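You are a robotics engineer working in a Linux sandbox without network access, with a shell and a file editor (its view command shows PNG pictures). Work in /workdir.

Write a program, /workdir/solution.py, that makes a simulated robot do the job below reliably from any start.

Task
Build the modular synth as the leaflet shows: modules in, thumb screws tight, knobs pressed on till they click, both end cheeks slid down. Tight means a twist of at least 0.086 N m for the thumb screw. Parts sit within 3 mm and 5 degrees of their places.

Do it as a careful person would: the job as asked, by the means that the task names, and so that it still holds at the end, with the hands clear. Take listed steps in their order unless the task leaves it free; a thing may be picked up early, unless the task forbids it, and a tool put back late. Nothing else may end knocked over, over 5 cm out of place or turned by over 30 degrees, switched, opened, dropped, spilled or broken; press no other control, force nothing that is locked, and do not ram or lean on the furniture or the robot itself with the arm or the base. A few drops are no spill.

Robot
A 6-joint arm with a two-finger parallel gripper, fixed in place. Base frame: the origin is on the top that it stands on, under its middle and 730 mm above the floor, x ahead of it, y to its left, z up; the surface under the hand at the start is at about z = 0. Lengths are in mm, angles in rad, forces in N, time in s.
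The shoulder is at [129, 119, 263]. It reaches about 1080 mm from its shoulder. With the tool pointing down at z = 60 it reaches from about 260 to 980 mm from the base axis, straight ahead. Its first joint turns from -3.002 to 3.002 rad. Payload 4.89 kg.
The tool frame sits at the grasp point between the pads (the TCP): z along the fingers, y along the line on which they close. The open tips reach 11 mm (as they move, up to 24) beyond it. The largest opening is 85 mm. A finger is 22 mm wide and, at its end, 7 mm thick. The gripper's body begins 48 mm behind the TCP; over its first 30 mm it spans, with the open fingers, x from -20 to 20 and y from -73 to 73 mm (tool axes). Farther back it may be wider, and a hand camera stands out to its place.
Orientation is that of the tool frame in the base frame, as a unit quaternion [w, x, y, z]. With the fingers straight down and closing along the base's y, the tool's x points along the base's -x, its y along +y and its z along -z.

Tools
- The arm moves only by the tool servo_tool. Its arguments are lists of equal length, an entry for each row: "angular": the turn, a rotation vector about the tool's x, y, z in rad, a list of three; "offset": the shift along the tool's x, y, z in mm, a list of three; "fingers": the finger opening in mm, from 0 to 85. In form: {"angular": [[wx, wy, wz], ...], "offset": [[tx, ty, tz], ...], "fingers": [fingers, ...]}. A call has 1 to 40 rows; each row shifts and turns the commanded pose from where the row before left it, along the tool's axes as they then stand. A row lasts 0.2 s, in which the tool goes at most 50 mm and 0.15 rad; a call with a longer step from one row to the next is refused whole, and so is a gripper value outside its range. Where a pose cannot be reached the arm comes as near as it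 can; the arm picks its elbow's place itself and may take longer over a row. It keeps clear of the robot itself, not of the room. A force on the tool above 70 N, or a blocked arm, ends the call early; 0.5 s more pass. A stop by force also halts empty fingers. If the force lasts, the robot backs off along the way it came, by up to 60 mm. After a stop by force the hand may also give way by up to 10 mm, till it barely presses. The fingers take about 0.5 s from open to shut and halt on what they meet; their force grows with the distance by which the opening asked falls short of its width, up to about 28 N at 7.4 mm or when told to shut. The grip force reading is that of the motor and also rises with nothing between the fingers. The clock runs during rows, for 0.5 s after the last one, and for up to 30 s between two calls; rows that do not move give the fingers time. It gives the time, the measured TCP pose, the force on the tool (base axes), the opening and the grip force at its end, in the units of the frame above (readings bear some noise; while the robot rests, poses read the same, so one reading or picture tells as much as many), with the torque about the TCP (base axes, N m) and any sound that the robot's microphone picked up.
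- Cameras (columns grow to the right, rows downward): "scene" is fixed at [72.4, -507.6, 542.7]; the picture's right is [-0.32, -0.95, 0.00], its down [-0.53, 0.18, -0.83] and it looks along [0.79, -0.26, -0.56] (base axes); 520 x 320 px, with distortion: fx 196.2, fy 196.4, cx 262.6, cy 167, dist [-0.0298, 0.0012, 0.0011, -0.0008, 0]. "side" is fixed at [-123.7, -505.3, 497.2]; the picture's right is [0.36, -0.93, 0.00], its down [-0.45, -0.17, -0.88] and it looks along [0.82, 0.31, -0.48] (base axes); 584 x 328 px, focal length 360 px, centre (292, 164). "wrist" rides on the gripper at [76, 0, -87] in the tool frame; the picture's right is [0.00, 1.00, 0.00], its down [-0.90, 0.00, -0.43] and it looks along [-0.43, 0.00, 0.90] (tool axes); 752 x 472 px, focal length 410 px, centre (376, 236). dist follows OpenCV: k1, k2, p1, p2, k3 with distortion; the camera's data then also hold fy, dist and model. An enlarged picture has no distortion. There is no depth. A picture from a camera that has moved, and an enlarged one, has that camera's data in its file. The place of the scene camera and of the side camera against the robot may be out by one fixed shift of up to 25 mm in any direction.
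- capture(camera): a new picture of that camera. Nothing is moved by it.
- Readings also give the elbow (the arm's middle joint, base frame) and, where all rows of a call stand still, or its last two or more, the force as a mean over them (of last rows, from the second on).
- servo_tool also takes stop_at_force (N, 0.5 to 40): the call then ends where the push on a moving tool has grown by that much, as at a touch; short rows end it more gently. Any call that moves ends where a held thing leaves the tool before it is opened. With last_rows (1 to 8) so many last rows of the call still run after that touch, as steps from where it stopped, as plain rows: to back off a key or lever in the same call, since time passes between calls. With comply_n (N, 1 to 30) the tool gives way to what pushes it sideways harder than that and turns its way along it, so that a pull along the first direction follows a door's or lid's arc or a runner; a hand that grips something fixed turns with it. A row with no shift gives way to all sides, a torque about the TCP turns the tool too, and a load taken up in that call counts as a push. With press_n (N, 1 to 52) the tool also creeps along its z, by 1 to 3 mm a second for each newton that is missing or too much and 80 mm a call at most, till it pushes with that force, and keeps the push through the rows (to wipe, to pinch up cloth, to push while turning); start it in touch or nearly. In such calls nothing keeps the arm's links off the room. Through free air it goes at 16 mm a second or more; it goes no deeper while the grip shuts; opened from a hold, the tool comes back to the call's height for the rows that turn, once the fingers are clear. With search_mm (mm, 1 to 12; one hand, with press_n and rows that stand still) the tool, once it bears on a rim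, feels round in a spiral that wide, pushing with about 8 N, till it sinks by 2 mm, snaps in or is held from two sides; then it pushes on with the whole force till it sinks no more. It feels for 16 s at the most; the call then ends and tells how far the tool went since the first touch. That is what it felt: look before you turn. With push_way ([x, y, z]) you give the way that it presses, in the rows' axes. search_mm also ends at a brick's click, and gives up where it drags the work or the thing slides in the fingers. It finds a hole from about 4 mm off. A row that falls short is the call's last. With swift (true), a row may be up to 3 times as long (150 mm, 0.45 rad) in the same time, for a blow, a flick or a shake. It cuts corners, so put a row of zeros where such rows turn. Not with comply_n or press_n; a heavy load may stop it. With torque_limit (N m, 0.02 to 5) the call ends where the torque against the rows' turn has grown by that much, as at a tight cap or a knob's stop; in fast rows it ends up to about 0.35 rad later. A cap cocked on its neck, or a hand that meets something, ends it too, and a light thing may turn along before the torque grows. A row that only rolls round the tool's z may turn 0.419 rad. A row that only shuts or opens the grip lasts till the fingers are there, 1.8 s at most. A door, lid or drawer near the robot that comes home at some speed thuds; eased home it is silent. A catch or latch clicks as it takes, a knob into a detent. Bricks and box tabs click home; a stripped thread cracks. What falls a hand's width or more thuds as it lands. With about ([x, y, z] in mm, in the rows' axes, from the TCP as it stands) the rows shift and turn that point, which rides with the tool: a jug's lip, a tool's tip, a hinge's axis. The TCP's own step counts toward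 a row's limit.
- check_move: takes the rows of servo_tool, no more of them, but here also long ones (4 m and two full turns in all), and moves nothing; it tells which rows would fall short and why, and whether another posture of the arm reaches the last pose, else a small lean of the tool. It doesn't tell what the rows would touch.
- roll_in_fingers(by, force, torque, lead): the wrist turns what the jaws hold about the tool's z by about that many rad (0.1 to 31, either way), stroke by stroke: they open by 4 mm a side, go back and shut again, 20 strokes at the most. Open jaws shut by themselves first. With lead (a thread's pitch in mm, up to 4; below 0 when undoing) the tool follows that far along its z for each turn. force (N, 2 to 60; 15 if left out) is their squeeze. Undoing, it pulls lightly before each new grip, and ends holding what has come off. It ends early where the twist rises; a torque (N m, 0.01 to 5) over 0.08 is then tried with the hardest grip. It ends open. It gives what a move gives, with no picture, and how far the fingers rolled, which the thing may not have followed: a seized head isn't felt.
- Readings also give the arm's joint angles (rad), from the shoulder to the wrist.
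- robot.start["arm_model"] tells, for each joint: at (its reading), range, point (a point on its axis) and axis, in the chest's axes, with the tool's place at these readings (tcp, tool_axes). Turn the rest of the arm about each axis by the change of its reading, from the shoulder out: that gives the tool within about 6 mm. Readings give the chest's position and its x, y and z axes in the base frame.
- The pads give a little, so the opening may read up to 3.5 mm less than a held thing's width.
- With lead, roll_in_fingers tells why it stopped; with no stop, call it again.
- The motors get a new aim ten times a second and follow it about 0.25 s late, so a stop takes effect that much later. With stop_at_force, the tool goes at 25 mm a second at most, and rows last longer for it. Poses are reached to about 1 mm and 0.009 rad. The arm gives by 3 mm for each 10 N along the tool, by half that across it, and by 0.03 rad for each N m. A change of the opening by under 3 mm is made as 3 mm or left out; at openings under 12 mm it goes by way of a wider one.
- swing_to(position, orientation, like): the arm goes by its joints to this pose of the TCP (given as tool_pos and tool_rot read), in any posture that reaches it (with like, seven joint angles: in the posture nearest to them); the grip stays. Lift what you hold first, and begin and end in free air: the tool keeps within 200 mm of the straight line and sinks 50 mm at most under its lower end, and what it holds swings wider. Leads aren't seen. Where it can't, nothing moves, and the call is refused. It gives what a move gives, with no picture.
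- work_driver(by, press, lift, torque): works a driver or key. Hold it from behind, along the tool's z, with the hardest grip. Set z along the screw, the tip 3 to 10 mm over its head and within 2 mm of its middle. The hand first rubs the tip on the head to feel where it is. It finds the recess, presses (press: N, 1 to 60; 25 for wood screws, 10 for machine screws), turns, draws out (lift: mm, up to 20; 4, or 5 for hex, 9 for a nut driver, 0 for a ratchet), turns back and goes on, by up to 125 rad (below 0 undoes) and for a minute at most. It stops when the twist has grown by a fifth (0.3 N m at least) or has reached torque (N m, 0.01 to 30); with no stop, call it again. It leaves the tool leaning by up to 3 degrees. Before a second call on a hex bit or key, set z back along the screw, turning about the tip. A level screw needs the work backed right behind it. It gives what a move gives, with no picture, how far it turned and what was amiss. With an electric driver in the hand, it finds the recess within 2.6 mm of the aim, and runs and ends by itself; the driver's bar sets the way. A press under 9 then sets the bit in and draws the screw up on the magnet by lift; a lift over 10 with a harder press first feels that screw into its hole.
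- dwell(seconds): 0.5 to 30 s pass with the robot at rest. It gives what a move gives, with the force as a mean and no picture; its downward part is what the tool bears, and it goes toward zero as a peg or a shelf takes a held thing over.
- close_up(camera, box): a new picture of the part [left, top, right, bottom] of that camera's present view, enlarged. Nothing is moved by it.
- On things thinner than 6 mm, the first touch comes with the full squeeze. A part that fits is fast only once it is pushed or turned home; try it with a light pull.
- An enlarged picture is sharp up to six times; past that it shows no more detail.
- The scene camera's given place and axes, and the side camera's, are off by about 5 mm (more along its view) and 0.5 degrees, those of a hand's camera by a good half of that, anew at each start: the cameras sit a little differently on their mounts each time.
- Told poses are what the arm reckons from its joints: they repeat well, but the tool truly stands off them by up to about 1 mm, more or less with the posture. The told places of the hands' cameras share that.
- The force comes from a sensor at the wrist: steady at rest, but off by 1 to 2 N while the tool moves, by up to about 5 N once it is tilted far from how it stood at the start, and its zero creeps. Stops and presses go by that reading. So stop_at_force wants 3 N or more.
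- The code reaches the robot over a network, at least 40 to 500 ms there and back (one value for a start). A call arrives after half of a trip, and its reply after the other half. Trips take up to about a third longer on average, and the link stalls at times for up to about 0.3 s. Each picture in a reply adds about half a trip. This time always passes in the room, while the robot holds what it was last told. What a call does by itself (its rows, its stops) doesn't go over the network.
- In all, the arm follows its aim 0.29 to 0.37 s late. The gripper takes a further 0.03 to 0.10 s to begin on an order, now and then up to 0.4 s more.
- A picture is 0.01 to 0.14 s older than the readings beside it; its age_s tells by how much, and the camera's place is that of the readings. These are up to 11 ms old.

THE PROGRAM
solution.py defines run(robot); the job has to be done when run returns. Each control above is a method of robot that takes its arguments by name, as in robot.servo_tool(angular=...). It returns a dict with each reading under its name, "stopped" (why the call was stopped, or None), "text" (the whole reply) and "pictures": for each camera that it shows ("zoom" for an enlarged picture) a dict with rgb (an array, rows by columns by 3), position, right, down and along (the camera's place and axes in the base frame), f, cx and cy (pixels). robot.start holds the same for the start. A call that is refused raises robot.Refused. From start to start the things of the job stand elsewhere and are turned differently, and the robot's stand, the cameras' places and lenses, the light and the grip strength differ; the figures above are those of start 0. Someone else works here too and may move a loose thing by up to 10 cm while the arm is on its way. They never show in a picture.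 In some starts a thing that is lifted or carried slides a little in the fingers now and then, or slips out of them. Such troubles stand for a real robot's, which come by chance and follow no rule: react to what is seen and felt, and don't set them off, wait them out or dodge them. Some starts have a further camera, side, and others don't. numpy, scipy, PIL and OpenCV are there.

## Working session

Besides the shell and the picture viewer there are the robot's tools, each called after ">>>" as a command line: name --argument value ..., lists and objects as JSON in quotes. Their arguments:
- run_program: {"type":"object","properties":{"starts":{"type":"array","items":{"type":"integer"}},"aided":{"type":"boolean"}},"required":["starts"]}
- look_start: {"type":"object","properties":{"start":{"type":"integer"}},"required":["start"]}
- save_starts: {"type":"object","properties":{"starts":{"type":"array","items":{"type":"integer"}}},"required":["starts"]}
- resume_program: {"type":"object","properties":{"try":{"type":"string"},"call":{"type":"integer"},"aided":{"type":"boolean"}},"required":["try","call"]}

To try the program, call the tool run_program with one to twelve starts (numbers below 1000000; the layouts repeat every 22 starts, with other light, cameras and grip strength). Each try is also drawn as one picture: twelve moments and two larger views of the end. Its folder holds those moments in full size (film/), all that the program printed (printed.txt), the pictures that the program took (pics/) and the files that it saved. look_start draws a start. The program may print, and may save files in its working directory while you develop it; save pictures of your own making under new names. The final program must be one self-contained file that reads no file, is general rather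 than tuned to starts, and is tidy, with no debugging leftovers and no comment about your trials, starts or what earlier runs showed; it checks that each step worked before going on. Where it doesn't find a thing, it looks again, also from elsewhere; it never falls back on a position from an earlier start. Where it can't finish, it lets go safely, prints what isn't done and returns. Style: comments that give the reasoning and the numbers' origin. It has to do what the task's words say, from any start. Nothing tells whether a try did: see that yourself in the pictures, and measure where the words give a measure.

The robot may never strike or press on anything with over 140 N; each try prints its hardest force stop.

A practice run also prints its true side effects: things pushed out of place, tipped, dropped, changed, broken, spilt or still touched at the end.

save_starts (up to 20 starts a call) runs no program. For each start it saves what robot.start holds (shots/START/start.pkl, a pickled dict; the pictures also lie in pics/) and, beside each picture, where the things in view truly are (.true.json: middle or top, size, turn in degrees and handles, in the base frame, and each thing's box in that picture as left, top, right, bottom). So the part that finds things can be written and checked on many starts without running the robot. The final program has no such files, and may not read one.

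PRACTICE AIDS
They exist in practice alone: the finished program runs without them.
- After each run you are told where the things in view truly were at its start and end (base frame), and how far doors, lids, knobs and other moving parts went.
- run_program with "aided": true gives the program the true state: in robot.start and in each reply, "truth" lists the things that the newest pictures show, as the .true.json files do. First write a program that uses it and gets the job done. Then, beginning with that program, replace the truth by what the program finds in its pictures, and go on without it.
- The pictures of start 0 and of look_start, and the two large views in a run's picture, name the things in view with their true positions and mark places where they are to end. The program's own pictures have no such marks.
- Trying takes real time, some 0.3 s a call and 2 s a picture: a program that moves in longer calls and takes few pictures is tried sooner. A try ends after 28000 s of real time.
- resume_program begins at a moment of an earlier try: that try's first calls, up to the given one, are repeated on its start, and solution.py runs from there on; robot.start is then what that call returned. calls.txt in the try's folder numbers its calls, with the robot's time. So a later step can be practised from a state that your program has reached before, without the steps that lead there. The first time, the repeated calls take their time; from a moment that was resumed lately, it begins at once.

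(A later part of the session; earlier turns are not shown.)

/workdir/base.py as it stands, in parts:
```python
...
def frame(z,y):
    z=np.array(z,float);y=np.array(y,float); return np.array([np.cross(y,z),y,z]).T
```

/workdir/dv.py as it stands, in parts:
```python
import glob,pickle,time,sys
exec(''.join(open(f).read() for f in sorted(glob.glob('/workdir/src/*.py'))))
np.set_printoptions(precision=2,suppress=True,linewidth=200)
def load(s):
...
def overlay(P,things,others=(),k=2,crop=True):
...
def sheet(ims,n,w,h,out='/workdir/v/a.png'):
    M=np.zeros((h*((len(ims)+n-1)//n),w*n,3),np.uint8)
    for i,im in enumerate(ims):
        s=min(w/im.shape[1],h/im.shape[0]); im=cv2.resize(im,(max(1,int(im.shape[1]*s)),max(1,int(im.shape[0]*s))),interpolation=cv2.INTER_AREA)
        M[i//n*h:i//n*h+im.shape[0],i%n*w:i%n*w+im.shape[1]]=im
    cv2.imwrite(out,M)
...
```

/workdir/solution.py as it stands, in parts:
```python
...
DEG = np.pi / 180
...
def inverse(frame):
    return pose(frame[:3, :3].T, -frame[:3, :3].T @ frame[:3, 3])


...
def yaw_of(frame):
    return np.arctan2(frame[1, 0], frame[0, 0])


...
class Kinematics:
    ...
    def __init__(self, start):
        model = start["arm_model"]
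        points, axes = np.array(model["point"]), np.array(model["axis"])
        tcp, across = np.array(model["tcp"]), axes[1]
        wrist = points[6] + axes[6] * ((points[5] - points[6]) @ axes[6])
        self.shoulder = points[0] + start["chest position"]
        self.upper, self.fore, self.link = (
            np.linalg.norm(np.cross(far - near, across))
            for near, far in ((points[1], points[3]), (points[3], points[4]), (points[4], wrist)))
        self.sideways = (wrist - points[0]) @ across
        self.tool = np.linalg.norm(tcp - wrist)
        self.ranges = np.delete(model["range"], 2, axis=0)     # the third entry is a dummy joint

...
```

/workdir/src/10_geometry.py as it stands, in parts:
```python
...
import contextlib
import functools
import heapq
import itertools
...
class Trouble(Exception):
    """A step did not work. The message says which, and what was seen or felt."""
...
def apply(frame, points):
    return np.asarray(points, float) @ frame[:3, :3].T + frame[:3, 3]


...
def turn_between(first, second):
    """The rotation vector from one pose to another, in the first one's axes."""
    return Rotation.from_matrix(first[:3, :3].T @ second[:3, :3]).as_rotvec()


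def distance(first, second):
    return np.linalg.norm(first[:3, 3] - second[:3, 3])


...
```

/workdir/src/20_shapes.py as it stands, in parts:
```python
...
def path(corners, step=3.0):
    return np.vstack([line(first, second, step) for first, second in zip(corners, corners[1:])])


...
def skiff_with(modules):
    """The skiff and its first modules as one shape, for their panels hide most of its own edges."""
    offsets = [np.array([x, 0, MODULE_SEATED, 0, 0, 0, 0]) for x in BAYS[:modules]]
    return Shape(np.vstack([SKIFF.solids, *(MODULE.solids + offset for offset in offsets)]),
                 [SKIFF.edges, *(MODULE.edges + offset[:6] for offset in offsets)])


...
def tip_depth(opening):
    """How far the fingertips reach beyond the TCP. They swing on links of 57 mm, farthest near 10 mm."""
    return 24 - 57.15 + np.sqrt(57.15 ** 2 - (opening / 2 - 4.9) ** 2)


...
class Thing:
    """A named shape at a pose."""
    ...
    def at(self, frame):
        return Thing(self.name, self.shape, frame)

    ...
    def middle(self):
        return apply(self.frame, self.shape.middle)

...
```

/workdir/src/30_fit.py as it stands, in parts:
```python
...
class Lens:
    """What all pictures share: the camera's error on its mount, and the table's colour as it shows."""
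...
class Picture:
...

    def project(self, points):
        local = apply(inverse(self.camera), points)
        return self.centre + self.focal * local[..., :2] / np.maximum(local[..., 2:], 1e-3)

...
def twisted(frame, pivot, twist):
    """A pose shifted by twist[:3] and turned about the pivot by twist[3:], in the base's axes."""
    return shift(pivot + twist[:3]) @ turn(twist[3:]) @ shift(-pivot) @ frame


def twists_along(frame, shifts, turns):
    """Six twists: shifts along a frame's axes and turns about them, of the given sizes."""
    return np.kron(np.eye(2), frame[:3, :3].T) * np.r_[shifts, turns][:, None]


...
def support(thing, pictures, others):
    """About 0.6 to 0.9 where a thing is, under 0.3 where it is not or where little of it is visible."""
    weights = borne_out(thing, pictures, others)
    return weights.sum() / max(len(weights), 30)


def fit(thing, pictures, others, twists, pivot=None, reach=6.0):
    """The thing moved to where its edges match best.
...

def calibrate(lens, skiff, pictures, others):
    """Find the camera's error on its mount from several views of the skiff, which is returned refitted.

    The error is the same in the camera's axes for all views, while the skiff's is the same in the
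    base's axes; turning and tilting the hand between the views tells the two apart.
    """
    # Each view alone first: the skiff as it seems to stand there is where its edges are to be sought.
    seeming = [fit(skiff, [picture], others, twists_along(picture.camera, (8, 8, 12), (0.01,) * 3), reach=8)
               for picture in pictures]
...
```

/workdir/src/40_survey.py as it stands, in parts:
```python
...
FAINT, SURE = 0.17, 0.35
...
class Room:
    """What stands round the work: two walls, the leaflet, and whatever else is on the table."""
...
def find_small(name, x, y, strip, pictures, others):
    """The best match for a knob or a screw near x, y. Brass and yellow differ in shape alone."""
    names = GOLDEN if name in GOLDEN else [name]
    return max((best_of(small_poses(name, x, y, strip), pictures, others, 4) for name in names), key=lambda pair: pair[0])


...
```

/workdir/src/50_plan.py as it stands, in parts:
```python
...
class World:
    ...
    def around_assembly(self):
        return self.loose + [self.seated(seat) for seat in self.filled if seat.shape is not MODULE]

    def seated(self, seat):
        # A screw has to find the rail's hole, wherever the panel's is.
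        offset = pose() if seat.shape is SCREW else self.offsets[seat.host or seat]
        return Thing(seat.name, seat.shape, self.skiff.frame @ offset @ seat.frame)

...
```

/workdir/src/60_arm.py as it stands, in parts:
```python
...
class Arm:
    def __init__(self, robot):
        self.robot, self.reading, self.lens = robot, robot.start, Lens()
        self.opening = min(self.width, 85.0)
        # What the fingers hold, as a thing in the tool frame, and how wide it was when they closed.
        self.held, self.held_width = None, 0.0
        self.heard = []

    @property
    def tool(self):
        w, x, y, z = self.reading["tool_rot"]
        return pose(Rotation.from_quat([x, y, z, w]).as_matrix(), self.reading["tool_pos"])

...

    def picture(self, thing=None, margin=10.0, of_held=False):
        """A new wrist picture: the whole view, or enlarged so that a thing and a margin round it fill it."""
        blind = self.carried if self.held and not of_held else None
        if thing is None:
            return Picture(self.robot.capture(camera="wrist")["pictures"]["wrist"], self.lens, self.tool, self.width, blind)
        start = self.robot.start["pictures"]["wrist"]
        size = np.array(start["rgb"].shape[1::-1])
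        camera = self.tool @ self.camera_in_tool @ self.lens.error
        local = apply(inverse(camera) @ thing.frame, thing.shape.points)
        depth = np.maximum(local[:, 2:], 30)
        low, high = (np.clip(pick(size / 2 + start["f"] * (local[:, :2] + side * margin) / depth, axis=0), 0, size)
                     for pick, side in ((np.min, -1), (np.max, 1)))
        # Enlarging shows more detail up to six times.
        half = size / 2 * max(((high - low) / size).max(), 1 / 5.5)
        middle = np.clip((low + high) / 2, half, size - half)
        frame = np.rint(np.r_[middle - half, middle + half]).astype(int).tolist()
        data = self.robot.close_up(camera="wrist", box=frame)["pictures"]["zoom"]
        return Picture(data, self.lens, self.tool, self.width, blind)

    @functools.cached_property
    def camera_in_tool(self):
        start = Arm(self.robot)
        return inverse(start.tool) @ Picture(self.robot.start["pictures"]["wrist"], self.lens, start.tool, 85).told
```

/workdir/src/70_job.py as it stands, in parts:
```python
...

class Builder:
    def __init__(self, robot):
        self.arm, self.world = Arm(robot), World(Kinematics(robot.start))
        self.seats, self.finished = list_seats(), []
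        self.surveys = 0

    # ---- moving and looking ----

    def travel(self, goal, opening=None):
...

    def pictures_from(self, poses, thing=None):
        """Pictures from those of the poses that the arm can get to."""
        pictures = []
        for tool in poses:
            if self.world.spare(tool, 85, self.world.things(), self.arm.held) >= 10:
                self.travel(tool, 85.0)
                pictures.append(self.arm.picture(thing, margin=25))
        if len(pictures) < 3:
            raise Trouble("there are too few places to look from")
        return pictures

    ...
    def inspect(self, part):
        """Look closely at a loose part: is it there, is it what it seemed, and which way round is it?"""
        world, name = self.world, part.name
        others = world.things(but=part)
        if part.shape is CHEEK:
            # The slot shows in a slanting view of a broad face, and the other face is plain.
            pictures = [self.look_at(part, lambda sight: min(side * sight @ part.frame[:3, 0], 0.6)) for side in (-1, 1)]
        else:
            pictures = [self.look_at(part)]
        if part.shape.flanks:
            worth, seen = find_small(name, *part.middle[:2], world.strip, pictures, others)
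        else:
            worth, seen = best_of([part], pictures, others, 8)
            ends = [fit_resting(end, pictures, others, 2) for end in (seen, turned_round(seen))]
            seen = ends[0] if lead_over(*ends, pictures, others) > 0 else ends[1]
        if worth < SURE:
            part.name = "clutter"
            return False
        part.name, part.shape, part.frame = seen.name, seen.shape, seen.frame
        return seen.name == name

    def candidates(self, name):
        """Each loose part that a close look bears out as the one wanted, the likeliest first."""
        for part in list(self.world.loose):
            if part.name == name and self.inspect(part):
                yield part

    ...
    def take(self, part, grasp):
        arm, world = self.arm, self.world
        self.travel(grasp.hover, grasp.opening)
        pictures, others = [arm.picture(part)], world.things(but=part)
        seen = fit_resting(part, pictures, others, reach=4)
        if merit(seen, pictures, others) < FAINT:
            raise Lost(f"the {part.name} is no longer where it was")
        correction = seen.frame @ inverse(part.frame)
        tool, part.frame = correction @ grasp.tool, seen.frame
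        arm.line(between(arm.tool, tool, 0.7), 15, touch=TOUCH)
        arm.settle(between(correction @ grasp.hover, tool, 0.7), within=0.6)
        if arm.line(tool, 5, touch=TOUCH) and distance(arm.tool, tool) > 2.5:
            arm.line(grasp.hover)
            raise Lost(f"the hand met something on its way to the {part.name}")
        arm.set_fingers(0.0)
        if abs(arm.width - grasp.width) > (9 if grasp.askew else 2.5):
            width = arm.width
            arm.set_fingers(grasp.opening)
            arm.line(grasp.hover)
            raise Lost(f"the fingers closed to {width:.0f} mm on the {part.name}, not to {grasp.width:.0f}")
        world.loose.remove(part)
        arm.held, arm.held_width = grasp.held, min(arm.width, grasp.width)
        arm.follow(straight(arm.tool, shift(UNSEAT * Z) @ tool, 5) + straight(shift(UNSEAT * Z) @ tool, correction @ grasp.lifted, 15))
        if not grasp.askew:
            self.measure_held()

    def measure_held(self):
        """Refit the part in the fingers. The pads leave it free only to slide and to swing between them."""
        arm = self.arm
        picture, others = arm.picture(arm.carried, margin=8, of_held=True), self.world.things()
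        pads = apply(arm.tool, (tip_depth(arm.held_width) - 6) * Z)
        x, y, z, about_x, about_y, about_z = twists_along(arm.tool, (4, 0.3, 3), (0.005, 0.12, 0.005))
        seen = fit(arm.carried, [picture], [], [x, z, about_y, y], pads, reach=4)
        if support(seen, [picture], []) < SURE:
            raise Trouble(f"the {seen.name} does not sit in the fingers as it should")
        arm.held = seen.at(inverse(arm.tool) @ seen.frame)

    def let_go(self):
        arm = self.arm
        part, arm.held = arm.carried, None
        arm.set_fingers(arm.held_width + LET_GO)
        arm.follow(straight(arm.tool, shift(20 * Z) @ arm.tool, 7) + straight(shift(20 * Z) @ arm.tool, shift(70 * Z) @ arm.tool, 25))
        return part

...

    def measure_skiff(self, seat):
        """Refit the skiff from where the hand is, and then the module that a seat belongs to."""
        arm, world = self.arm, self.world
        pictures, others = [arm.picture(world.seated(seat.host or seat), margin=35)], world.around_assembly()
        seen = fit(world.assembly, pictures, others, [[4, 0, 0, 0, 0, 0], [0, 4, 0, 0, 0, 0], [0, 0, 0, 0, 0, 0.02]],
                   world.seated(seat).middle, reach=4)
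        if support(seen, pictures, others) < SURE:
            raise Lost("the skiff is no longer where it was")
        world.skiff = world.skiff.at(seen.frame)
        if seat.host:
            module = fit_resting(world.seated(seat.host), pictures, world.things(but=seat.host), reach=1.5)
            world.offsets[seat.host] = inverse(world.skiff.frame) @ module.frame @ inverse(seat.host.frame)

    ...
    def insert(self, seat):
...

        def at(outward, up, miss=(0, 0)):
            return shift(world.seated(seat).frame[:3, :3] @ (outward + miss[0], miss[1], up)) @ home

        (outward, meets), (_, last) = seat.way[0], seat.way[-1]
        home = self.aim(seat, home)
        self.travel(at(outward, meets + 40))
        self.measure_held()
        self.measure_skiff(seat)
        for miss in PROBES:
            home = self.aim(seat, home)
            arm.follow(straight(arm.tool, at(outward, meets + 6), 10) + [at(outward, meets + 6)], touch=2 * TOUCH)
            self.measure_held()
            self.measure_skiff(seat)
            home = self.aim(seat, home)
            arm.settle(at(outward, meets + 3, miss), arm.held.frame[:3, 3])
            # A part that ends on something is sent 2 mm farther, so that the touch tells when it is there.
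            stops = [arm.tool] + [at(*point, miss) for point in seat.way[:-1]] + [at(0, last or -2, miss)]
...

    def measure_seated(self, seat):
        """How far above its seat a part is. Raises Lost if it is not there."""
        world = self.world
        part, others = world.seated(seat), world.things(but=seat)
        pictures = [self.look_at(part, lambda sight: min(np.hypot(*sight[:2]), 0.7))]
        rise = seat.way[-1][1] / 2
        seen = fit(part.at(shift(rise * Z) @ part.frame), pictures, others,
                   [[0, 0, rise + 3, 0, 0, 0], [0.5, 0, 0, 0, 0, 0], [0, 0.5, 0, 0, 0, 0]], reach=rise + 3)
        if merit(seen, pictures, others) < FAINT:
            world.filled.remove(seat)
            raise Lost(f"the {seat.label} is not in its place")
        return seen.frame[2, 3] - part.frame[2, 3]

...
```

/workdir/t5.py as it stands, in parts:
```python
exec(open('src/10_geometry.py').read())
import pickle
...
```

```bash
cd /workdir && cat > dev_tail.py <<'EOF'


# ======================= DEV HARNESS (not in the final program) =======================
import pickle, io, base64, time, traceback, zlib
np.set_printoptions(precision=1, suppress=True, linewidth=200)
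_SH = dict(SKIFF=SKIFF, MODULE=MODULE, CHEEK=CHEEK, SCREW=SCREW, KNOB=KNOB, STRIP=STRIP, LEAFLET=LEAFLET, **{f'sk{i}': skiff_with(i) for i in range(5)})
_D = dict(calls=0, pics=0, depth=0, t=0., events=[], truth=None, b=None)
_F = open('log.txt', 'w')
def _log(*a): print(f"{_D['calls']:4d} p{_D['pics']:<3d} {_D['t']:6.0f} " + ' ' * _D['depth'], *a, file=_F, flush=True)
def _enc(o):
    b = _D['b']
    if isinstance(o, Thing): return ('T', o.name, next((k for k, v in _SH.items() if v is o.shape), None), o.frame)
    if isinstance(o, Seat): return ('S', b.seats.index(o))
    if isinstance(o, Picture): return ('P', o.index, o.tool, o.opening_, [_enc(t) for t in o.blinds[1:]])
    if isinstance(o, (list, tuple)): return [_enc(x) for x in o]
    return o
def _dec(o, b):
    if isinstance(o, tuple) and o[0] == 'T': return Thing(o[1], _SH.get(o[2], SKIFF), o[3])
    if isinstance(o, tuple) and o[0] == 'S': return b.seats[o[1]]
    if isinstance(o, list): return [_dec(x, b) for x in o]
    return o
def _snap(b):
    w = b.world
    return dict(lens=dict(b.arm.lens.__dict__), held=_enc(b.arm.held), held_width=b.arm.held_width, opening=b.arm.opening, surveys=b.surveys, finished=_enc(b.finished), cam=b.arm.camera_in_tool, focal=b.arm.optics,
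                room=w.room and {k: _enc(v) for k, v in w.room.__dict__.items()}, offsets=[(_enc(k), v) for k, v in w.offsets.items()], kin=dict(w.kinematics.__dict__),
                world={k: _enc(getattr(w, k)) for k in ('skiff', 'strip', 'loose', 'filled')})
def _restore(b, s):
    w = b.world; b.arm.lens.__dict__.update(s['lens']); b.arm.held = _dec(s['held'], b); b.arm.held_width = s['held_width']; b.arm.opening = s['opening']; b.surveys = s['surveys']; b.finished = _dec(s['finished'], b)
    b.arm.camera_in_tool = s['cam']; b.arm.optics = s['focal']; w.kinematics.__dict__.update(s['kin'])
    if s['room']: w.room = Room.__new__(Room); w.room.__dict__.update({k: _dec(v, b) for k, v in s['room'].items()})
    for k, v in s['offsets']: w.offsets[_dec(k, b)] = v
    for k, v in s['world'].items(): setattr(w, k, _dec(v, b))
def _say(o):
    if isinstance(o, Thing):
        f = o.frame; return f"<{o.name} {o.middle} yaw {yaw_of(f) / DEG:.1f} z{np.round(f[:3, 2], 2).tolist()}>" if abs(f[2, 2]) < .9999 else f"<{o.name} {o.middle} yaw {yaw_of(f) / DEG:.1f}>"
    if isinstance(o, Seat): return o.label
    if isinstance(o, Grasp): return f"grasp(tilt {np.arccos(min(1, -o.tool[2, 2])) / DEG:.0f} w{o.width} o{o.opening} askew {o.askew})"
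    if isinstance(o, (float, np.floating)): return f"{o:.2f}"
    if isinstance(o, (bool, int, str)) or o is None: return str(o)
    return '.'
class _Proxy:
    def __init__(s, r): s._r = r; s.start = r.start; s.Refused = r.Refused
    def __getattr__(s, n):
        def f(**k):
            r = getattr(s._r, n)(**k); _D['calls'] += 1; _D['t'] = r.get('t', _D['t'])
            if r.get('pictures'): _D['pics'] += 1; _D['truth'] = r.get('truth')
            else:
                extra = [l for l in r['text'].splitlines() if l.startswith(('heard', 'fingers rolled', 'strokes'))]
                _log(f"~{n[:5]} n{len(k.get('fingers', []))} f{k.get('stop_at_force', '')} -> {r['tool_pos']} w{r['gripper_width']} F{r['force']}", (r['stopped'] or '')[:70], *extra)
            return r
        return f
_pinit = Picture.__init__
def _pi(s, data, lens, tool, opening, *a): _pinit(s, data, lens, tool, opening, *a); s.index = _D['pics']; s.opening_ = opening
Picture.__init__ = _pi
def _wrap(cls, name):
    f = getattr(cls, name)
    def g(s, *a, **k):
        if name in ('build', 'insert', 'finish', 'take') and _D['b']:
            open(f"state_{_D['calls']:04d}_{name}.pkl", 'wb').write(zlib.compress(pickle.dumps(_snap(_D['b'])))) if name == 'build' else None
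        _log(name, *map(_say, a)); _D['depth'] += 1; t0 = time.process_time()
        try:
            r = f(s, *a, **k)
            if name == 'survey':
                _log('lens', s.arm.lens.error[:3, 3], 'skiff', _say(s.world.skiff), 'far', s.world.room.far, 'leaflet', s.world.room.leaflet.frame[:2, 3]); _log('loose', ' '.join(f"{p.name}{np.round(p.middle[:2]).astype(int).tolist()}" for p in s.world.loose))
            if name == 'measure_held': _log('held', s.arm.held.frame[:3, 3], np.round(s.arm.held.frame[:3, 2], 3).tolist(), _say(s.arm.carried), _true(s.arm.carried))
            if name == 'measure_skiff': _log('skiff', _say(s.world.skiff), 'seat', _say(s.world.seated(a[0])))
            if name == 'inspect': _log('->', r, _say(a[0]), _true(a[0]))
            if name == 'measure_seated': _log('->', _say(r), _true(s.world.seated(a[0])))
            return r
        except Trouble as e:
            if not hasattr(e, 'seen'): e.seen = 1; _log('!!!', type(e).__name__, e)
            raise
        finally: _D['depth'] -= 1
    setattr(cls, name, g)
def _true(th):
    T = [t for t in _D['truth'] or [] if th.name in t['name']]
    if not T: return ''
    t = min(T, key=lambda t: np.linalg.norm(np.array(t['centre']) - th.middle)); return f"TRUE {t['centre']} yaw {t['yaw']} tilt {t.get('tilt')}"
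for _n in _WRAP:
    if hasattr(Builder, _n): _wrap(Builder, _n)
def _spy(name):
    f = globals()[name]
    def g(thing, pictures, others):
        r = f(thing, pictures, others); who = traceback.extract_stack(limit=2)[0].name
        if hasattr(Builder, who):
            _log(f"{name} {r:.2f} in {who}"); _D['events'].append((who, name, r, _enc(thing), _enc(pictures), _enc(others), dict(pictures[0].lens.__dict__)))
        return r
    globals()[name] = g
_spy('support'); _spy('merit')
_bo = best_of
def best_of(guesses, pictures, others, *a, **k):
    r = _bo(guesses, pictures, others, *a, **k)
    if len(pictures) < 4: _log(f"best_of {r[0]:.2f} {r[1].name}"); _D['events'].append(('inspect', 'merit', r[0], _enc(r[1]), _enc(pictures), _enc(others), dict(pictures[0].lens.__dict__)))
    return r
_lo = lead_over
def lead_over(*a):
    r = _lo(*a); _log(f"lead {r:.1f}"); return r
_binit = Builder.__init__
def _bi(s, robot):
    if _STATE:
        st = pickle.loads(zlib.decompress(base64.b64decode(_STATE))); robot.start = dict(robot.start, **pickle.loads(base64.b64decode(_START)))
    _binit(s, robot); _D['b'] = s
    if _STATE: _restore(s, st)
    if _ONLY: s.seats[:] = s.seats[:_ONLY]
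Builder.__init__ = _bi
_build = Builder.build
def _b2(s, seat, *a):
    if _STATE and seat in s.finished and not _D.get('begun'): return
    _D['begun'] = 1
    return _build(s, seat, *a)
Builder.build = _b2
_run = run
def run(robot):
    t0 = time.time()
    try: _run(_Proxy(robot))
    except Exception: _log(traceback.format_exc()); print(traceback.format_exc()[-900:])
    finally:
        pickle.dump(_D['events'], open('events.pkl', 'wb')); print(f"calls {_D['calls']} pics {_D['pics']} t {_D['t']:.0f} real {time.time() - t0:.0f} cpu {time.process_time():.0f}")
EOF
cat > build.py <<'EOF'
"""build.py [final | only=N | state=path]"""
import sys,glob,base64,pickle,re
src=''.join(open(f).read() for f in sorted(glob.glob('/workdir/src/*.py')))
a=dict(x.split('=') if '=' in x else (x,1) for x in sys.argv[1:])
if 'final' not in a:
    st=start=None
    if 'state' in a:
        st=base64.b64encode(open(a['state'],'rb').read()).decode()
        s=pickle.load(open('/workdir/shots/0/start.pkl','rb')); w=dict(s['pictures']['wrist']); import numpy as np; w['rgb']=w['rgb'][:2,:2]
        start=base64.b64encode(pickle.dumps(dict(arm_model=s['arm_model'],pictures={'wrist':w}))).decode()
    names=[n for n in re.findall(r'    def (\w+)\(',src[src.index('class Builder'):]) if n not in ('__init__','travel','aim','pictures_from','look_at','candidates','at')]
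    src+=f"\n_STATE={st!r}\n_START={start!r}\n_ONLY={int(a.get('only',0))}\n_WRAP={names!r}\n"+open('/workdir/dev_tail.py').read()
open('/workdir/solution.py','w').write(src); compile(src,'s','exec')
EOF
python - <<'EOF'
def sub(f,a,b,n=1):
    s=open(f).read(); assert a in s,(f,a); open(f,'w').write(s.replace(a,b,n))
def cut(f,a,b,new):
    s=open(f).read(); i=s.index(a); j=s.index(b,i) if b else len(s); open(f,'w').write(s[:i]+new+s[j:])
f='/workdir/src/60_arm.py'
cut(f,'''
    @functools.cached_property
    def camera_in_tool''',None,'')
sub(f,'''        self.heard = []
''','''        self.heard = []
        first = Picture(robot.start["pictures"]["wrist"], self.lens, self.tool, self.width)
        self.camera_in_tool, self.optics = inverse(self.tool) @ first.told, (first.size, first.focal)
''')
sub(f,'''        start = self.robot.start["pictures"]["wrist"]
        size = np.array(start["rgb"].shape[1::-1])
''','''        size, focal = self.optics
''')
sub(f,'start["f"] *','focal *')
EOF
python build.py; df -h /workdir | tail -1
```

```text
/dev/vda        252G  2.5G   79G   4% /
```

>>> run_program --starts '[0]' --aided true

```text
start 0: the program ran to its end; ended at 368 s after 211 calls; force stops 0; side effects: none; picture: runs/012_start0/film.png
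truly, at the start (base frame, mm): synth skiff middle [651.0, -166.0, 30.0], turned 157.0 degrees; oscillator module middle [449.0, -241.0, 24.0], turned 171.0 degrees; filter module middle [975.0, -212.0, 24.0], turned 107.0 degrees; envelope module middle [345.0, -206.0, 24.0], turned 7.0 degrees; amplifier module middle [843.0, -278.0, 24.0], turned -175.0 degrees; wooden end cheek middle [853.0, -409.0, 28.0], turned -99.0 degrees; wooden end cheek middle [436.0, -386.0, 28.0], turned -91.0 degrees; thumb screw middle [872.0, -26.0, 8.0], turned -110.0 degrees; thumb screw middle [688.0, -321.0, 8.0], turned 61.0 degrees; thumb screw middle [336.0, -329.0, 8.0], turned -150.0 degrees; thumb screw middle [482.0, -422.0, 8.0], turned -5.0 degrees; red knob middle [943.0, -291.0, 9.0], turned -23.0 degrees; red knob middle [484.0, -341.0, 9.0], turned 9.0 degrees; yellow knob middle [819.0, -22.0, 9.0], turned 63.0 degrees; yellow knob middle [428.0, -47.0, 9.0], turned 39.0 degrees; blue knob middle [289.0, -411.0, 9.0], turned -99.0 degrees
truly, at the end (base frame, mm): synth skiff middle [651.0, -166.0, 30.0], turned 157.0 degrees; oscillator module middle [722.0, -197.0, 50.0], turned 157.0 degrees; filter module middle [674.0, -177.0, 50.0], turned 156.0 degrees; envelope module middle [627.0, -156.0, 50.0], turned 157.0 degrees; amplifier module middle [580.0, -136.0, 50.0], turned 157.0 degrees; wooden end cheek middle [853.0, -409.0, 28.0], turned -99.0 degrees; wooden end cheek middle [436.0, -386.0, 28.0], turned -91.0 degrees; thumb screw middle [688.0, -321.0, 8.0], turned 61.0 degrees; thumb screw middle [336.0, -329.0, 8.0], turned -150.0 degrees; thumb screw middle [482.0, -422.0, 8.0], turned -5.0 degrees; red knob middle [943.0, -291.0, 9.0], turned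 -23.0 degrees; red knob middle [484.0, -341.0, 9.0], turned 9.0 degrees; yellow knob middle [819.0, -22.0, 9.0], turned 63.0 degrees; yellow knob middle [428.0, -47.0, 9.0], turned 39.0 degrees; blue knob middle [289.0, -411.0, 9.0], turned -99.0 degrees; white knob middle [977.0, -379.0, 9.0], turned -115.0 degrees
thumb screw of the oscillator: no screw was found that the hand can get at
thumb screw of the oscillator: no screw was found that the hand can get at
thumb screw of the oscillator: no screw was found that the hand can get at
thumb screw of the oscillator: no screw was found that the hand can get at
the thumb screw of the oscillator failed 4 times
Not done: thumb screw of the oscillator, thumb screw of the filter, thumb screw of the envelope, thumb screw of the amplifier, rear red knob, front red knob, rear yellow knob, front yellow knob, rear blue knob, front blue knob, rear white knob, front white knob, left cheek, right cheek
calls 211 pics 96 t 368 real 475 cpu 54
```

```bash
cd /workdir && ls runs/012_start0 runs/012_start0/pics | head -30; sed -n 1,110p runs/012_start0/log.txt | cut -c1-230; grep -n -A14 "build thumb" runs/012_start0/log.txt | cut -c1-200
```

```text
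runs/012_start0:
calls.txt
events.pkl
film
film.png
log.txt
pics
printed.txt
solution.py
state_0000_build.pkl
state_0053_build.pkl
state_0074_build.pkl
state_0097_build.pkl
state_0121_build.pkl

runs/012_start0/pics:
000_scene.json
000_scene.png
000_side.json
000_side.png
000_wrist.json
000_wrist.png
003_wrist.json
003_wrist.png
006_wrist.json
006_wrist.png
008_wrist.json
008_wrist.png
010_wrist.json
010_wrist.png
   0 p0        0  build oscillator module
   0 p0        0   survey
   1 p0        1    ~servo n2 f -> [513.1, -107.9, 380.4] w85.3 F[0.0, 0.0, -0.2] 
   2 p0        3    ~servo n7 f -> [307.4, -129.8, 379.7] w85.3 F[0.4, -0.4, 0.5] 
   4 p1        5    ~servo n6 f -> [487.6, -130.2, 379.0] w85.3 F[-0.1, -0.3, 0.5] 
   6 p2        7    ~servo n6 f -> [667.4, -128.9, 380.2] w85.3 F[-0.1, -0.2, 0.2] 
   8 p3       10    ~servo n6 f -> [874.0, -98.9, 330.7] w85.3 F[-0.2, -0.1, -0.1] 
  10 p4       13    ~servo n11 f -> [850.1, -273.5, 312.6] w85.3 F[0.1, 0.3, -0.2] 
  12 p5       16    ~servo n11 f -> [833.9, -400.6, 331.2] w85.3 F[-0.2, 0.0, 0.0] 
  14 p6       18    ~servo n6 f -> [657.5, -400.3, 380.2] w85.3 F[0.7, 0.6, 0.4] 
  16 p7       20    ~servo n6 f -> [477.5, -400.2, 380.7] w85.3 F[0.6, -0.2, 0.5] 
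  18 p8       22    ~servo n6 f -> [297.9, -400.3, 379.6] w85.3 F[0.4, 0.0, 0.6] 
  20 p9       26    ~servo n14 f -> [384.0, -195.6, 386.4] w85.3 F[0.3, -0.6, 0.2] 
  21 p10      26    locate_skiff .
  22 p10      31     ~servo n9 f -> [632.6, -177.0, 233.0] w85.3 F[-0.5, -0.4, 0.1] 
  24 p11      34     ~servo n12 f -> [634.5, -76.5, 229.1] w85.3 F[-0.5, 0.0, -0.1] 
  26 p12      37     ~servo n11 f -> [717.8, -236.0, 335.0] w85.3 F[0.6, 0.0, 0.3] 
  28 p13      40     ~servo n10 f -> [654.4, -168.3, 195.3] w85.3 F[0.1, -0.4, 0.2] 
  30 p14      43     ~servo n11 f -> [646.3, -155.2, 232.7] w85.3 F[-0.2, -0.6, 0.0] 
  31 p15      43     support 0.84 in locate_skiff
  31 p15      43    lens [ 2.1  2.9 -1.5] skiff <skiff [ 650.3 -166.8   26.6] yaw 156.8> far 1092.0 leaflet [ 673.5 -453.8]
  31 p15      43    loose oscillator[449, -242] white knob[977, -379] envelope[344, -206] red knob[484, -341] yellow knob[427, -48] cheek[436, -387] red knob[943, -292] cheek[853, -410] yellow knob[819, -23] screw[872, -26] screw[
  31 p15      43   fetch oscillator module
  31 p15      43    inspect <oscillator [ 448.8 -242.    23.7] yaw 170.8>
  32 p15      63     ~servo n17 f -> [460.6, -248.7, 175.7] w85.3 F[0.2, -0.5, 0.3] 
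  33 p16      63     best_of 0.76 oscillator
  33 p16      63     lead 30.9
  33 p16      63     -> True <oscillator [ 449.2 -241.9   23.7] yaw 170.8> TRUE [449.0, -241.0, 24.0] yaw 171.0 tilt 0
  33 p16      63    take <oscillator [ 449.2 -241.9   23.7] yaw 170.8> grasp(tilt 0 w12 o28 askew False)
  34 p16      66     ~servo n10 f -> [448.9, -242.3, 140.2] w28.1 F[0.0, -0.2, 0.7] 
  35 p17      66     merit 0.78 in take
  36 p17      70     ~servo n4 f4.0 -> [448.1, -241.3, 80.6] w28.1 F[0.0, -0.2, 0.6] 
  37 p17      71     ~servo n1 f -> [449.1, -241.6, 80.9] w28.1 F[0.1, -0.3, 0.2] 
  38 p17      72     ~servo n6 f4.0 -> [448.7, -242.6, 55.2] w28.1 F[0.2, -0.6, 0.7] 
  39 p17      74     ~servo n3 f -> [448.7, -242.6, 55.2] w11.9 F[0.0, -0.6, 0.8] 
  40 p17      77     ~servo n8 f -> [448.8, -241.5, 137.9] w11.9 F[-0.3, -0.4, -1.6] 
  40 p17      77     measure_held
  41 p18      77      support 0.48 in measure_held
  41 p18      77      held [-1.1 -0.3 57.6] [0.052, -0.0, -0.999] <oscillator [ 448.5 -241.4  104. ] yaw 171.1 z[0.01, 0.05, 1.0]> TRUE [449.0, -240.0, 106.0] yaw 171.0 tilt 1
  41 p18      77   insert oscillator module
  42 p18      79    ~servo n9 f -> [720.5, -197.5, 157.1] w11.9 F[0.0, -0.7, -1.1] 
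  42 p18      79    measure_held
  43 p19      79     support 0.82 in measure_held
  43 p19      79     held [ 0.9 -0.6 55. ] [0.004, -0.0, -1.0] <oscillator [ 720.9 -195.1  126. ] yaw 156.6 z[-0.02, -0.04, 1.0]> TRUE [722.0, -195.0, 125.0] yaw 157.0 tilt 2
  43 p19      79    measure_skiff oscillator module
  44 p20      79     support 0.86 in measure_skiff
  44 p20      79     skiff <skiff [ 650.6 -166.8   26.6] yaw 156.8> seat <oscillator [ 721.3 -197.1   50.4] yaw 156.8>
  45 p20      82    ~servo n5 f8.0 -> [721.5, -198.1, 120.8] w11.9 F[0.2, -0.4, -0.4] 
  45 p20      82    measure_held
  46 p21      82     support 0.85 in measure_held
  46 p21      82     held [ 0.7 -0.7 54.9] [0.007, -0.0, -1.0] <oscillator [ 721.3 -196.9   89.6] yaw 156.7> TRUE [722.0, -197.0, 89.0] yaw 157.0 tilt 0
  46 p21      82    measure_skiff oscillator module
  47 p22      82     support 0.87 in measure_skiff
  47 p22      82     skiff <skiff [ 650.5 -166.5   26.6] yaw 156.7> seat <oscillator [ 721.2 -196.9   50.4] yaw 156.7>
  48 p22      89    ~servo n29 f6.0 -> [721.6, -198.1, 81.2] w11.9 F[-1.5, -0.3, 5.3] 
  48 p22      89    measure_held
  49 p23      89     support 0.83 in measure_held
  49 p23      89     held [ 0.5 -0.5 54.8] [0.005, -0.0, -1.0] <oscillator [ 721.5 -197.2   50.1] yaw 156.8> TRUE [722.0, -197.0, 50.0] yaw 157.0 tilt 0
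  49 p23      89    let_go
  50 p23      91     ~servo n3 f -> [721.5, -198.2, 81.2] w20.3 F[-0.1, -0.3, 0.5] 
  51 p23      93     ~servo n5 f -> [721.8, -198.1, 149.3] w20.3 F[-0.2, -0.1, -0.1] 
  51 p23      93   finish oscillator module 0
  51 p23      93    measure_seated oscillator module
  52 p23      97     ~servo n15 f -> [642.6, -175.8, 180.3] w85.3 F[-0.7, 0.1, -1.0] 
  53 p24      97     merit 0.39 in measure_seated
  53 p24      97     -> -0.27 TRUE [722.0, -197.0, 50.0] yaw 157.0 tilt 0
  53 p24      97  build filter module
  53 p24      97   fetch filter module
  53 p24      97    inspect <filter [ 974.8 -212.2   23.8] yaw 106.7>
  54 p24     100     ~servo n10 f -> [936.4, -203.8, 172.1] w85.3 F[-0.3, -0.2, -0.8] 
  55 p25     100     best_of 0.62 filter
  55 p25     100     lead 28.6
  55 p25     100     -> True <filter [ 974.8 -211.7   23.8] yaw 106.7> TRUE [975.0, -212.0, 24.0] yaw 107.0 tilt 0
  55 p25     100    take <filter [ 974.8 -211.7   23.8] yaw 106.7> grasp(tilt 12 w12 o28 askew False)
  56 p25     102     ~servo n5 f -> [962.8, -215.7, 141.5] w28.4 F[-0.3, 0.0, -0.5] 
  57 p26     102     merit 0.58 in take
  58 p26     105     ~servo n4 f4.0 -> [968.8, -213.1, 82.7] w28.4 F[0.2, -0.3, 0.2] 
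  59 p26     107     ~servo n6 f4.0 -> [971.2, -213.9, 55.8] w28.4 F[0.1, -0.1, 0.0] 
  60 p26     109     ~servo n3 f -> [971.2, -214.0, 56.0] w11.9 F[0.3, -0.6, 0.4] 
  61 p26     111     ~servo n8 f -> [971.4, -211.8, 140.3] w11.9 F[0.0, -0.2, -1.8] 
  61 p26     111     measure_held
  62 p27     111      support 0.75 in measure_held
  62 p27     111      held [ 6.7 -0.5 56.8] [-0.199, -0.0, -0.98] <filter [ 976.3 -211.1  107.1] yaw 106.6> TRUE [976.0, -211.0, 107.0] yaw 107.0 tilt 1
  62 p27     111   insert filter module
  63 p27     114    ~servo n11 f -> [671.4, -180.6, 155.6] w11.9 F[0.4, -0.3, -1.3] 
  63 p27     114    measure_held
  64 p28     114     support 0.72 in measure_held
  64 p28     114     held [ 6.5 -0.3 57.3] [-0.196, -0.0, -0.981] <filter [ 673.8 -176.3  121.9] yaw 156.9> TRUE [673.0, -177.0, 123.0] yaw 157.0 tilt 1
  64 p28     114    measure_skiff filter module
  65 p29     114     support 0.78 in measure_skiff
  65 p29     114     skiff <skiff [ 651.  -166.9   26.6] yaw 156.8> seat <filter [ 674.6 -177.    50.4] yaw 156.8>
  66 p29     117    ~servo n5 f8.0 -> [672.8, -181.1, 122.2] w11.9 F[-0.1, -0.2, -1.0] 
  66 p29     117    measure_held
  67 p30     117     support 0.68 in measure_held
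  67 p30     117     held [ 6.6  0.  57.1] [-0.195, -0.0, -0.981] <filter [ 674.6 -176.7   88.6] yaw 156.9> TRUE [674.0, -177.0, 90.0] yaw 157.0 tilt 0
  67 p30     117    measure_skiff filter module
  68 p31     117     support 0.76 in measure_skiff
  68 p31     117     skiff <skiff [ 650.8 -166.7   26.6] yaw 156.9> seat <filter [ 674.4 -176.7   50.4] yaw 156.9>
  69 p31     124    ~servo n28 f6.0 -> [672.0, -181.0, 83.1] w11.9 F[1.4, 3.2, 0.1] 
  69 p31     124    measure_held
  70 p32     124     support 0.72 in measure_held
  70 p32     124     held [ 7.2 -0.  54.4] [-0.203, -0.0, -0.979] <filter [ 673.5 -177.6   52.1] yaw 156.5> TRUE [674.0, -177.0, 50.0] yaw 156.0 tilt 1
  70 p32     124    let_go
  71 p32     125     ~servo n3 f -> [671.5, -181.9, 83.2] w20.3 F[0.1, -0.2, -0.3] 
  72 p32     127     ~servo n5 f -> [671.6, -182.0, 153.3] w20.3 F[0.1, -0.2, -0.6] 
  72 p32     127   finish filter module 0
  72 p32     127    measure_seated filter module
  73 p32     130     ~servo n12 f -> [595.5, -156.1, 179.7] w85.3 F[-0.6, 0.3, -1.0] 
  74 p33     130     merit 0.46 in measure_seated
  74 p33     130     -> -0.44 TRUE [674.0, -177.0, 50.0] yaw 156.0 tilt 0
204: 121 p51     206  build thumb screw of the oscillator
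205- 121 p51     206   fetch thumb screw of the oscillator
206- 121 p51     206    inspect <screw [871.9 -26.3   8. ] yaw -110.8 z[-0.36, -0.93, 0.0]>
207- 122 p51     211     ~servo n13 f -> [885.5, -28.1, 160.5] w85.3 F[-0.3, -0.2, 0.0] 
208- 123 p52     211     best_of 0.23 screw
209- 123 p52     211     best_of 0.11 yellow knob
210- 123 p52     211     -> False <clutter [871.9 -26.3   8. ] yaw -110.8 z[-0.36, -0.93, 0.0]> 
211- 123 p52     211    inspect <screw [ 335.7 -329.6    8. ] yaw -150.3 z[-0.87, -0.49, 0.0]>
212- 124 p52     216     ~servo n19 f -> [346.4, -340.7, 160.6] w85.3 F[-0.5, -0.5, 0.1] 
213- 125 p53     216     best_of 0.26 screw
214- 125 p53     216     best_of 0.17 yellow knob
215- 125 p53     216     -> False <clutter [ 335.7 -329.6    8. ] yaw -150.3 z[-0.87, -0.49, 0.0]> 
216- 125 p53     216    inspect <screw [ 688.2 -322.2    8. ] yaw 62.4 z[0.46, 0.89, 0.0]>
217- 126 p53     220     ~servo n10 f -> [700.3, -327.7, 160.3] w85.3 F[-0.5, -0.6, -0.2] 
218- 127 p54     220     best_of 0.24 screw
```

```bash
cd /workdir && cat >> dv.py <<'EOF'
import json,os
SHP=dict(SKIFF=SKIFF, MODULE=MODULE, CHEEK=CHEEK, SCREW=SCREW, KNOB=KNOB, STRIP=STRIP, LEAFLET=LEAFLET, **{f'sk{i}': skiff_with(i) for i in range(5)})
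class Run:
    def __init__(s,d):
        s.d=d if '/' in d else 'runs/'+d; s.files=[f for f in sorted(glob.glob(s.d+'/pics/*.png'),key=lambda f:int(os.path.basename(f).split('_')[0])) if not os.path.basename(f).startswith('000_')]
        s.ev=pickle.load(open(s.d+'/events.pkl','rb')); s.lens=Lens()
    def dec(s,o):
        if isinstance(o,tuple) and o[0]=='T': return Thing(o[1],SHP.get(o[2]),o[3])
        if isinstance(o,tuple) and o[0]=='P':
            f=s.files[o[1]-1]; j=json.load(open(f[:-3]+'json')); j['rgb']=cv2.imread(f)[...,::-1].copy()
            P=Picture(j,s.lens,o[2],o[3],*s.dec(o[4])); P.rgb=j['rgb']; P.index=o[1]; return P
        if isinstance(o,list): return [s.dec(x) for x in o]
        return o
    def events(s,who=None,name=None,pics=None):
        for w,kind,r,th,P,O,lens in s.ev:
            if (who and w not in who) or (name and not any(n in th[1] for n in name.split(','))) or (pics and P[-1][1] not in pics): continue
            s.lens.__dict__.update(lens); yield w,r,s.dec(th),s.dec(P),s.dec(O)
def label(im,t,h=300):
    im=cv2.resize(im,None,fx=h/im.shape[0],fy=h/im.shape[0],interpolation=cv2.INTER_AREA) if im.shape[0]>h else im.copy()
    cv2.putText(im,t,(3,16),0,.5,(0,0,0),3); cv2.putText(im,t,(3,16),0,.5,(255,255,255),1); return im
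EOF
cat > ev.py <<'EOF'
"""ev.py run pics(a,b,c-d) [cols] [cell height] [crop]"""
from dv import *
R=Run(sys.argv[1]); pics=[i for p in sys.argv[2].split(',') for i in (range(int(p.split('-')[0]),int(p.split('-')[-1])+1))]
n=int(sys.argv[3]) if len(sys.argv)>3 else 4; h=int(sys.argv[4]) if len(sys.argv)>4 else 280; crop=len(sys.argv)<=5
best={}
for w,r,th,P,O in R.events(pics=pics):
    for p in P[-2:]:
        if p.index not in best or w!='inspect' or r>best[p.index][0]: best[p.index]=(r,label(overlay(p,[th],O,crop=crop),f'p{p.index} {w[:12]} {th.name[:6]} {r:.2f}',h))
sheet([best[k][1] for k in sorted(best)],n,int(h*1.5),h)
EOF
head -c 700 runs/012_start0/pics/123_*.json; python ev.py 012_start0 18,19,24,30,32,33,52-55 4 300
```

```text
{"position": [836.7, -202.5, 227.0], "right": [0.9966, 0.0824, -0.0038], "down": [0.0758, -0.8974, 0.4347], "along": [0.0325, -0.4334, -0.9006], "f": 705.6, "cx": 382.0, "cy": 330.6, "age_s": 0.023}
```

View /workdir/v/a.png

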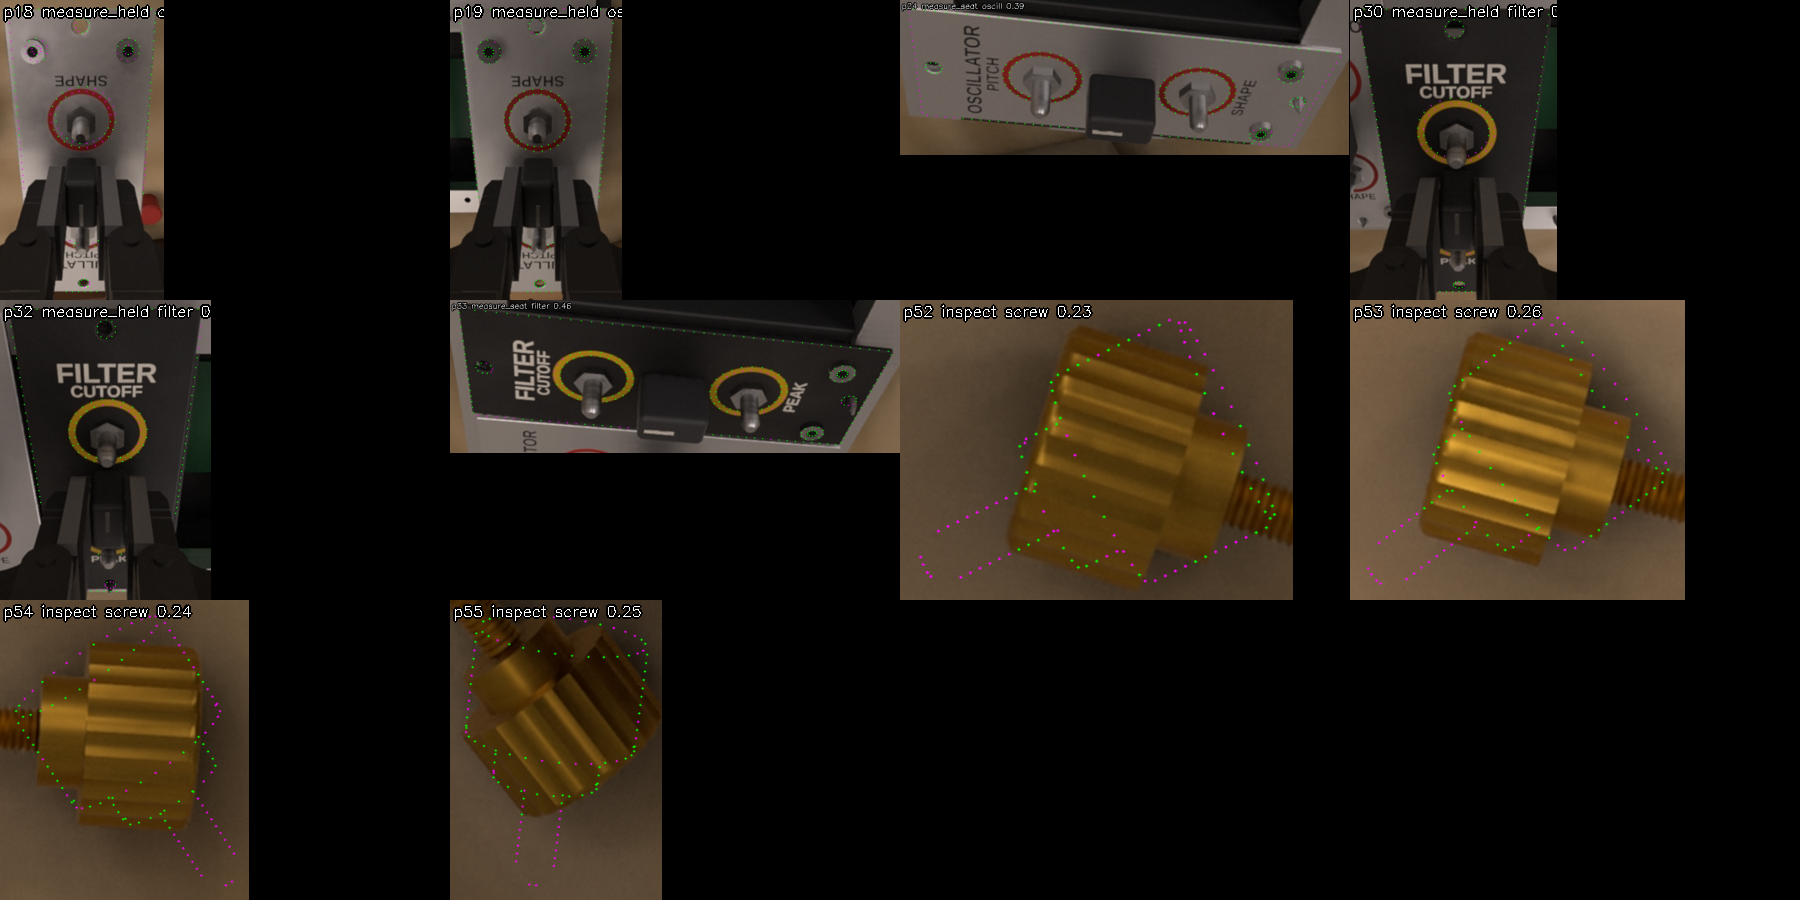

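```bash
cd /workdir && cat > ed.py <<'EOF'
def sub(f,a,b,n=1):
    f='/workdir/src/'+f; s=open(f).read(); assert a in s,(f,a); open(f,'w').write(s.replace(a,b,n))
def cut(f,a,b,new):
    f='/workdir/src/'+f; s=open(f).read(); i=s.index(a); j=s.index(b,i) if b else len(s); open(f,'w').write(s[:i]+new+s[j:])
G,SH,FI,SU,PL,AR,JO='10_geometry.py','20_shapes.py','30_fit.py','40_survey.py','50_plan.py','60_arm.py','70_job.py'
EOF
python - <<'EOF'
from ed import *
sub(G,'import functools\n','import copy\nimport functools\n')
sub(FI,'''    def project(self, points):''','''    def of_carried(self):
        """The same picture, for measuring what the hand carries rather than what lies behind it."""
        picture = copy.copy(self)
        picture.blinds = self.blinds[:1]
        return picture

    def project(self, points):''')
sub(FI,'''def calibrate(''','''def fit_held(thing, picture, pads):
    """Fit a thing between the pads, which leave it free only to slide and to swing about their middle.

    One view tells depth poorly, so the thing is taken to sit as it did unless a slide fits clearly better.
    """
    def twists(slide, swing):
        x, y, z, about_x, about_y, about_z = twists_along(picture.tool, (slide, 0.4, 0.6 * slide), (0.006, swing, 0.006))
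        return [x, z, about_y, y, about_x, about_z]

    def rated(guess):
        fitted = fit(guess, [picture], [], twists(1.2, 0.02), pads, reach=2)
        return support(fitted, [picture], []), fitted

    # Each step of swing moves the far end by about 3 mm.
    step = 3 / thing.shape.radius
    swung = [thing.at(twisted(thing.frame, pads, np.r_[0, 0, 0, turns * step * picture.tool[:3, 1]])) for turns in range(-2, 3)]
    stayed = rated(thing)
    slid = max((rated(fit(guess, [picture], [], twists(5, step), pads, reach=6)) for guess in swung), key=lambda pair: pair[0])
    return slid if slid[0] > stayed[0] + 0.06 else stayed


def calibrate(''')
cut(AR,'    def picture(self',None,'''    def picture(self, *things, margin=10.0):
        """A new wrist picture: the whole view, or enlarged so that things and a margin round them fill it."""
        if things:
            size, focal = self.optics
            into = inverse(self.tool @ self.camera_in_tool @ self.lens.error)
            local = np.vstack([apply(into @ thing.frame, thing.shape.points) for thing in things])
            depth = np.maximum(local[:, 2:], 30)
            low, high = (np.clip(pick(size / 2 + focal * (local[:, :2] + side * margin) / depth, axis=0), 0, size)
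                         for pick, side in ((np.min, -1), (np.max, 1)))
            # Enlarging shows more detail up to six times.
            half = size / 2 * max(((high - low) / size).max(), 1 / 5.5)
            middle = np.clip((low + high) / 2, half, size - half)
            corners = np.rint(np.r_[middle - half, middle + half]).astype(int).tolist()
            data = self.robot.close_up(camera="wrist", box=corners)["pictures"]["zoom"]
        else:
            data = self.robot.capture(camera="wrist")["pictures"]["wrist"]
        return Picture(data, self.lens, self.tool, self.width, self.held and self.carried)
''')
sub(JO,'def pictures_from(self, poses, thing=None):','def pictures_from(self, poses, *things):')
sub(JO,'self.arm.picture(thing, margin=25)','self.arm.picture(*things, margin=25)')
sub(JO,'''        if not grasp.askew:
            self.measure_held()
''','')
cut(JO,'    def measure_held(','    def let_go','''    def measure_held(self, picture):
        arm = self.arm
        worth, seen = fit_held(arm.carried, picture.of_carried(), apply(arm.tool, (tip_depth(arm.held_width) - 6) * Z))
        if worth < SURE:
            raise Trouble(f"the {seen.name} does not sit in the fingers as it should")
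        arm.held = seen.at(inverse(arm.tool) @ seen.frame)

''')
sub(JO,'''        pictures, others = [arm.picture(world.seated(seat.host or seat), margin=35)], world.around_assembly()
''','''        pictures = [arm.picture(world.seated(seat.host or seat), *[arm.carried] if arm.held else [], margin=15)]
        if arm.held:
            self.measure_held(pictures[0])
        others = world.around_assembly()
''')
sub(JO,'"""Refit the skiff from where the hand is, and then the module that a seat belongs to."""','"""From one picture, refit what the hand holds, the skiff, and the module that a seat belongs to."""')
sub(JO,'''        self.measure_held()
        self.measure_skiff(seat)
        for miss''','''        self.measure_skiff(seat)
        for miss''')
sub(JO,'''            self.measure_held()
            self.measure_skiff(seat)
''','''            self.measure_skiff(seat)
''')
sub(JO,'''            self.measure_held()
            short''','''            self.measure_held(arm.picture(arm.carried))
            short''')
sub(JO,'''find_small(name, *part.middle[:2], world.strip, pictures, others)''','''find_small(name, *apply(part.frame, (part.shape.high[2] - 6) * Z)[:2], world.strip, pictures, others)''')
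EOF
sed -i "s/if hasattr(Builder, who):/if hasattr(Builder, who) and 1:/" dev_tail.py
python - <<'EOF'
s=open('/workdir/dev_tail.py').read()
s=s.replace("_lo = lead_over","""_fh = fit_held
def fit_held(thing, picture, pads):
    r = _fh(thing, picture, pads); _log(f"fit_held {r[0]:.2f} moved {distance(r[1].frame, thing.frame):.1f} {np.linalg.norm(turn_between(r[1].frame, thing.frame)) / DEG:.1f}deg"); _D['events'].append(('held', 'support', r[0], _enc(r[1]), _enc([picture]), [], dict(picture.lens.__dict__))); return r
_lo = lead_over""")
open('/workdir/dev_tail.py','w').write(s)
s=open('/workdir/ev.py').read()
s=s.replace("if p.index not in best or w!='inspect' or r>best[p.index][0]: best[p.index]=","k=(p.index,w)\n        if k not in best or w!='inspect' or r>best[k][0]: best[k]=")
open('/workdir/ev.py','w').write(s)
EOF
python build.py state=runs/012_start0/state_0121_build.pkl; sed -n 119,123p runs/012_start0/calls.txt | cut -c1-150
```

```text
119 202.4 s servo_tool
120 206.2 s servo_tool
121 206.3 s close_up
122 210.7 s servo_tool
123 210.8 s close_up
```

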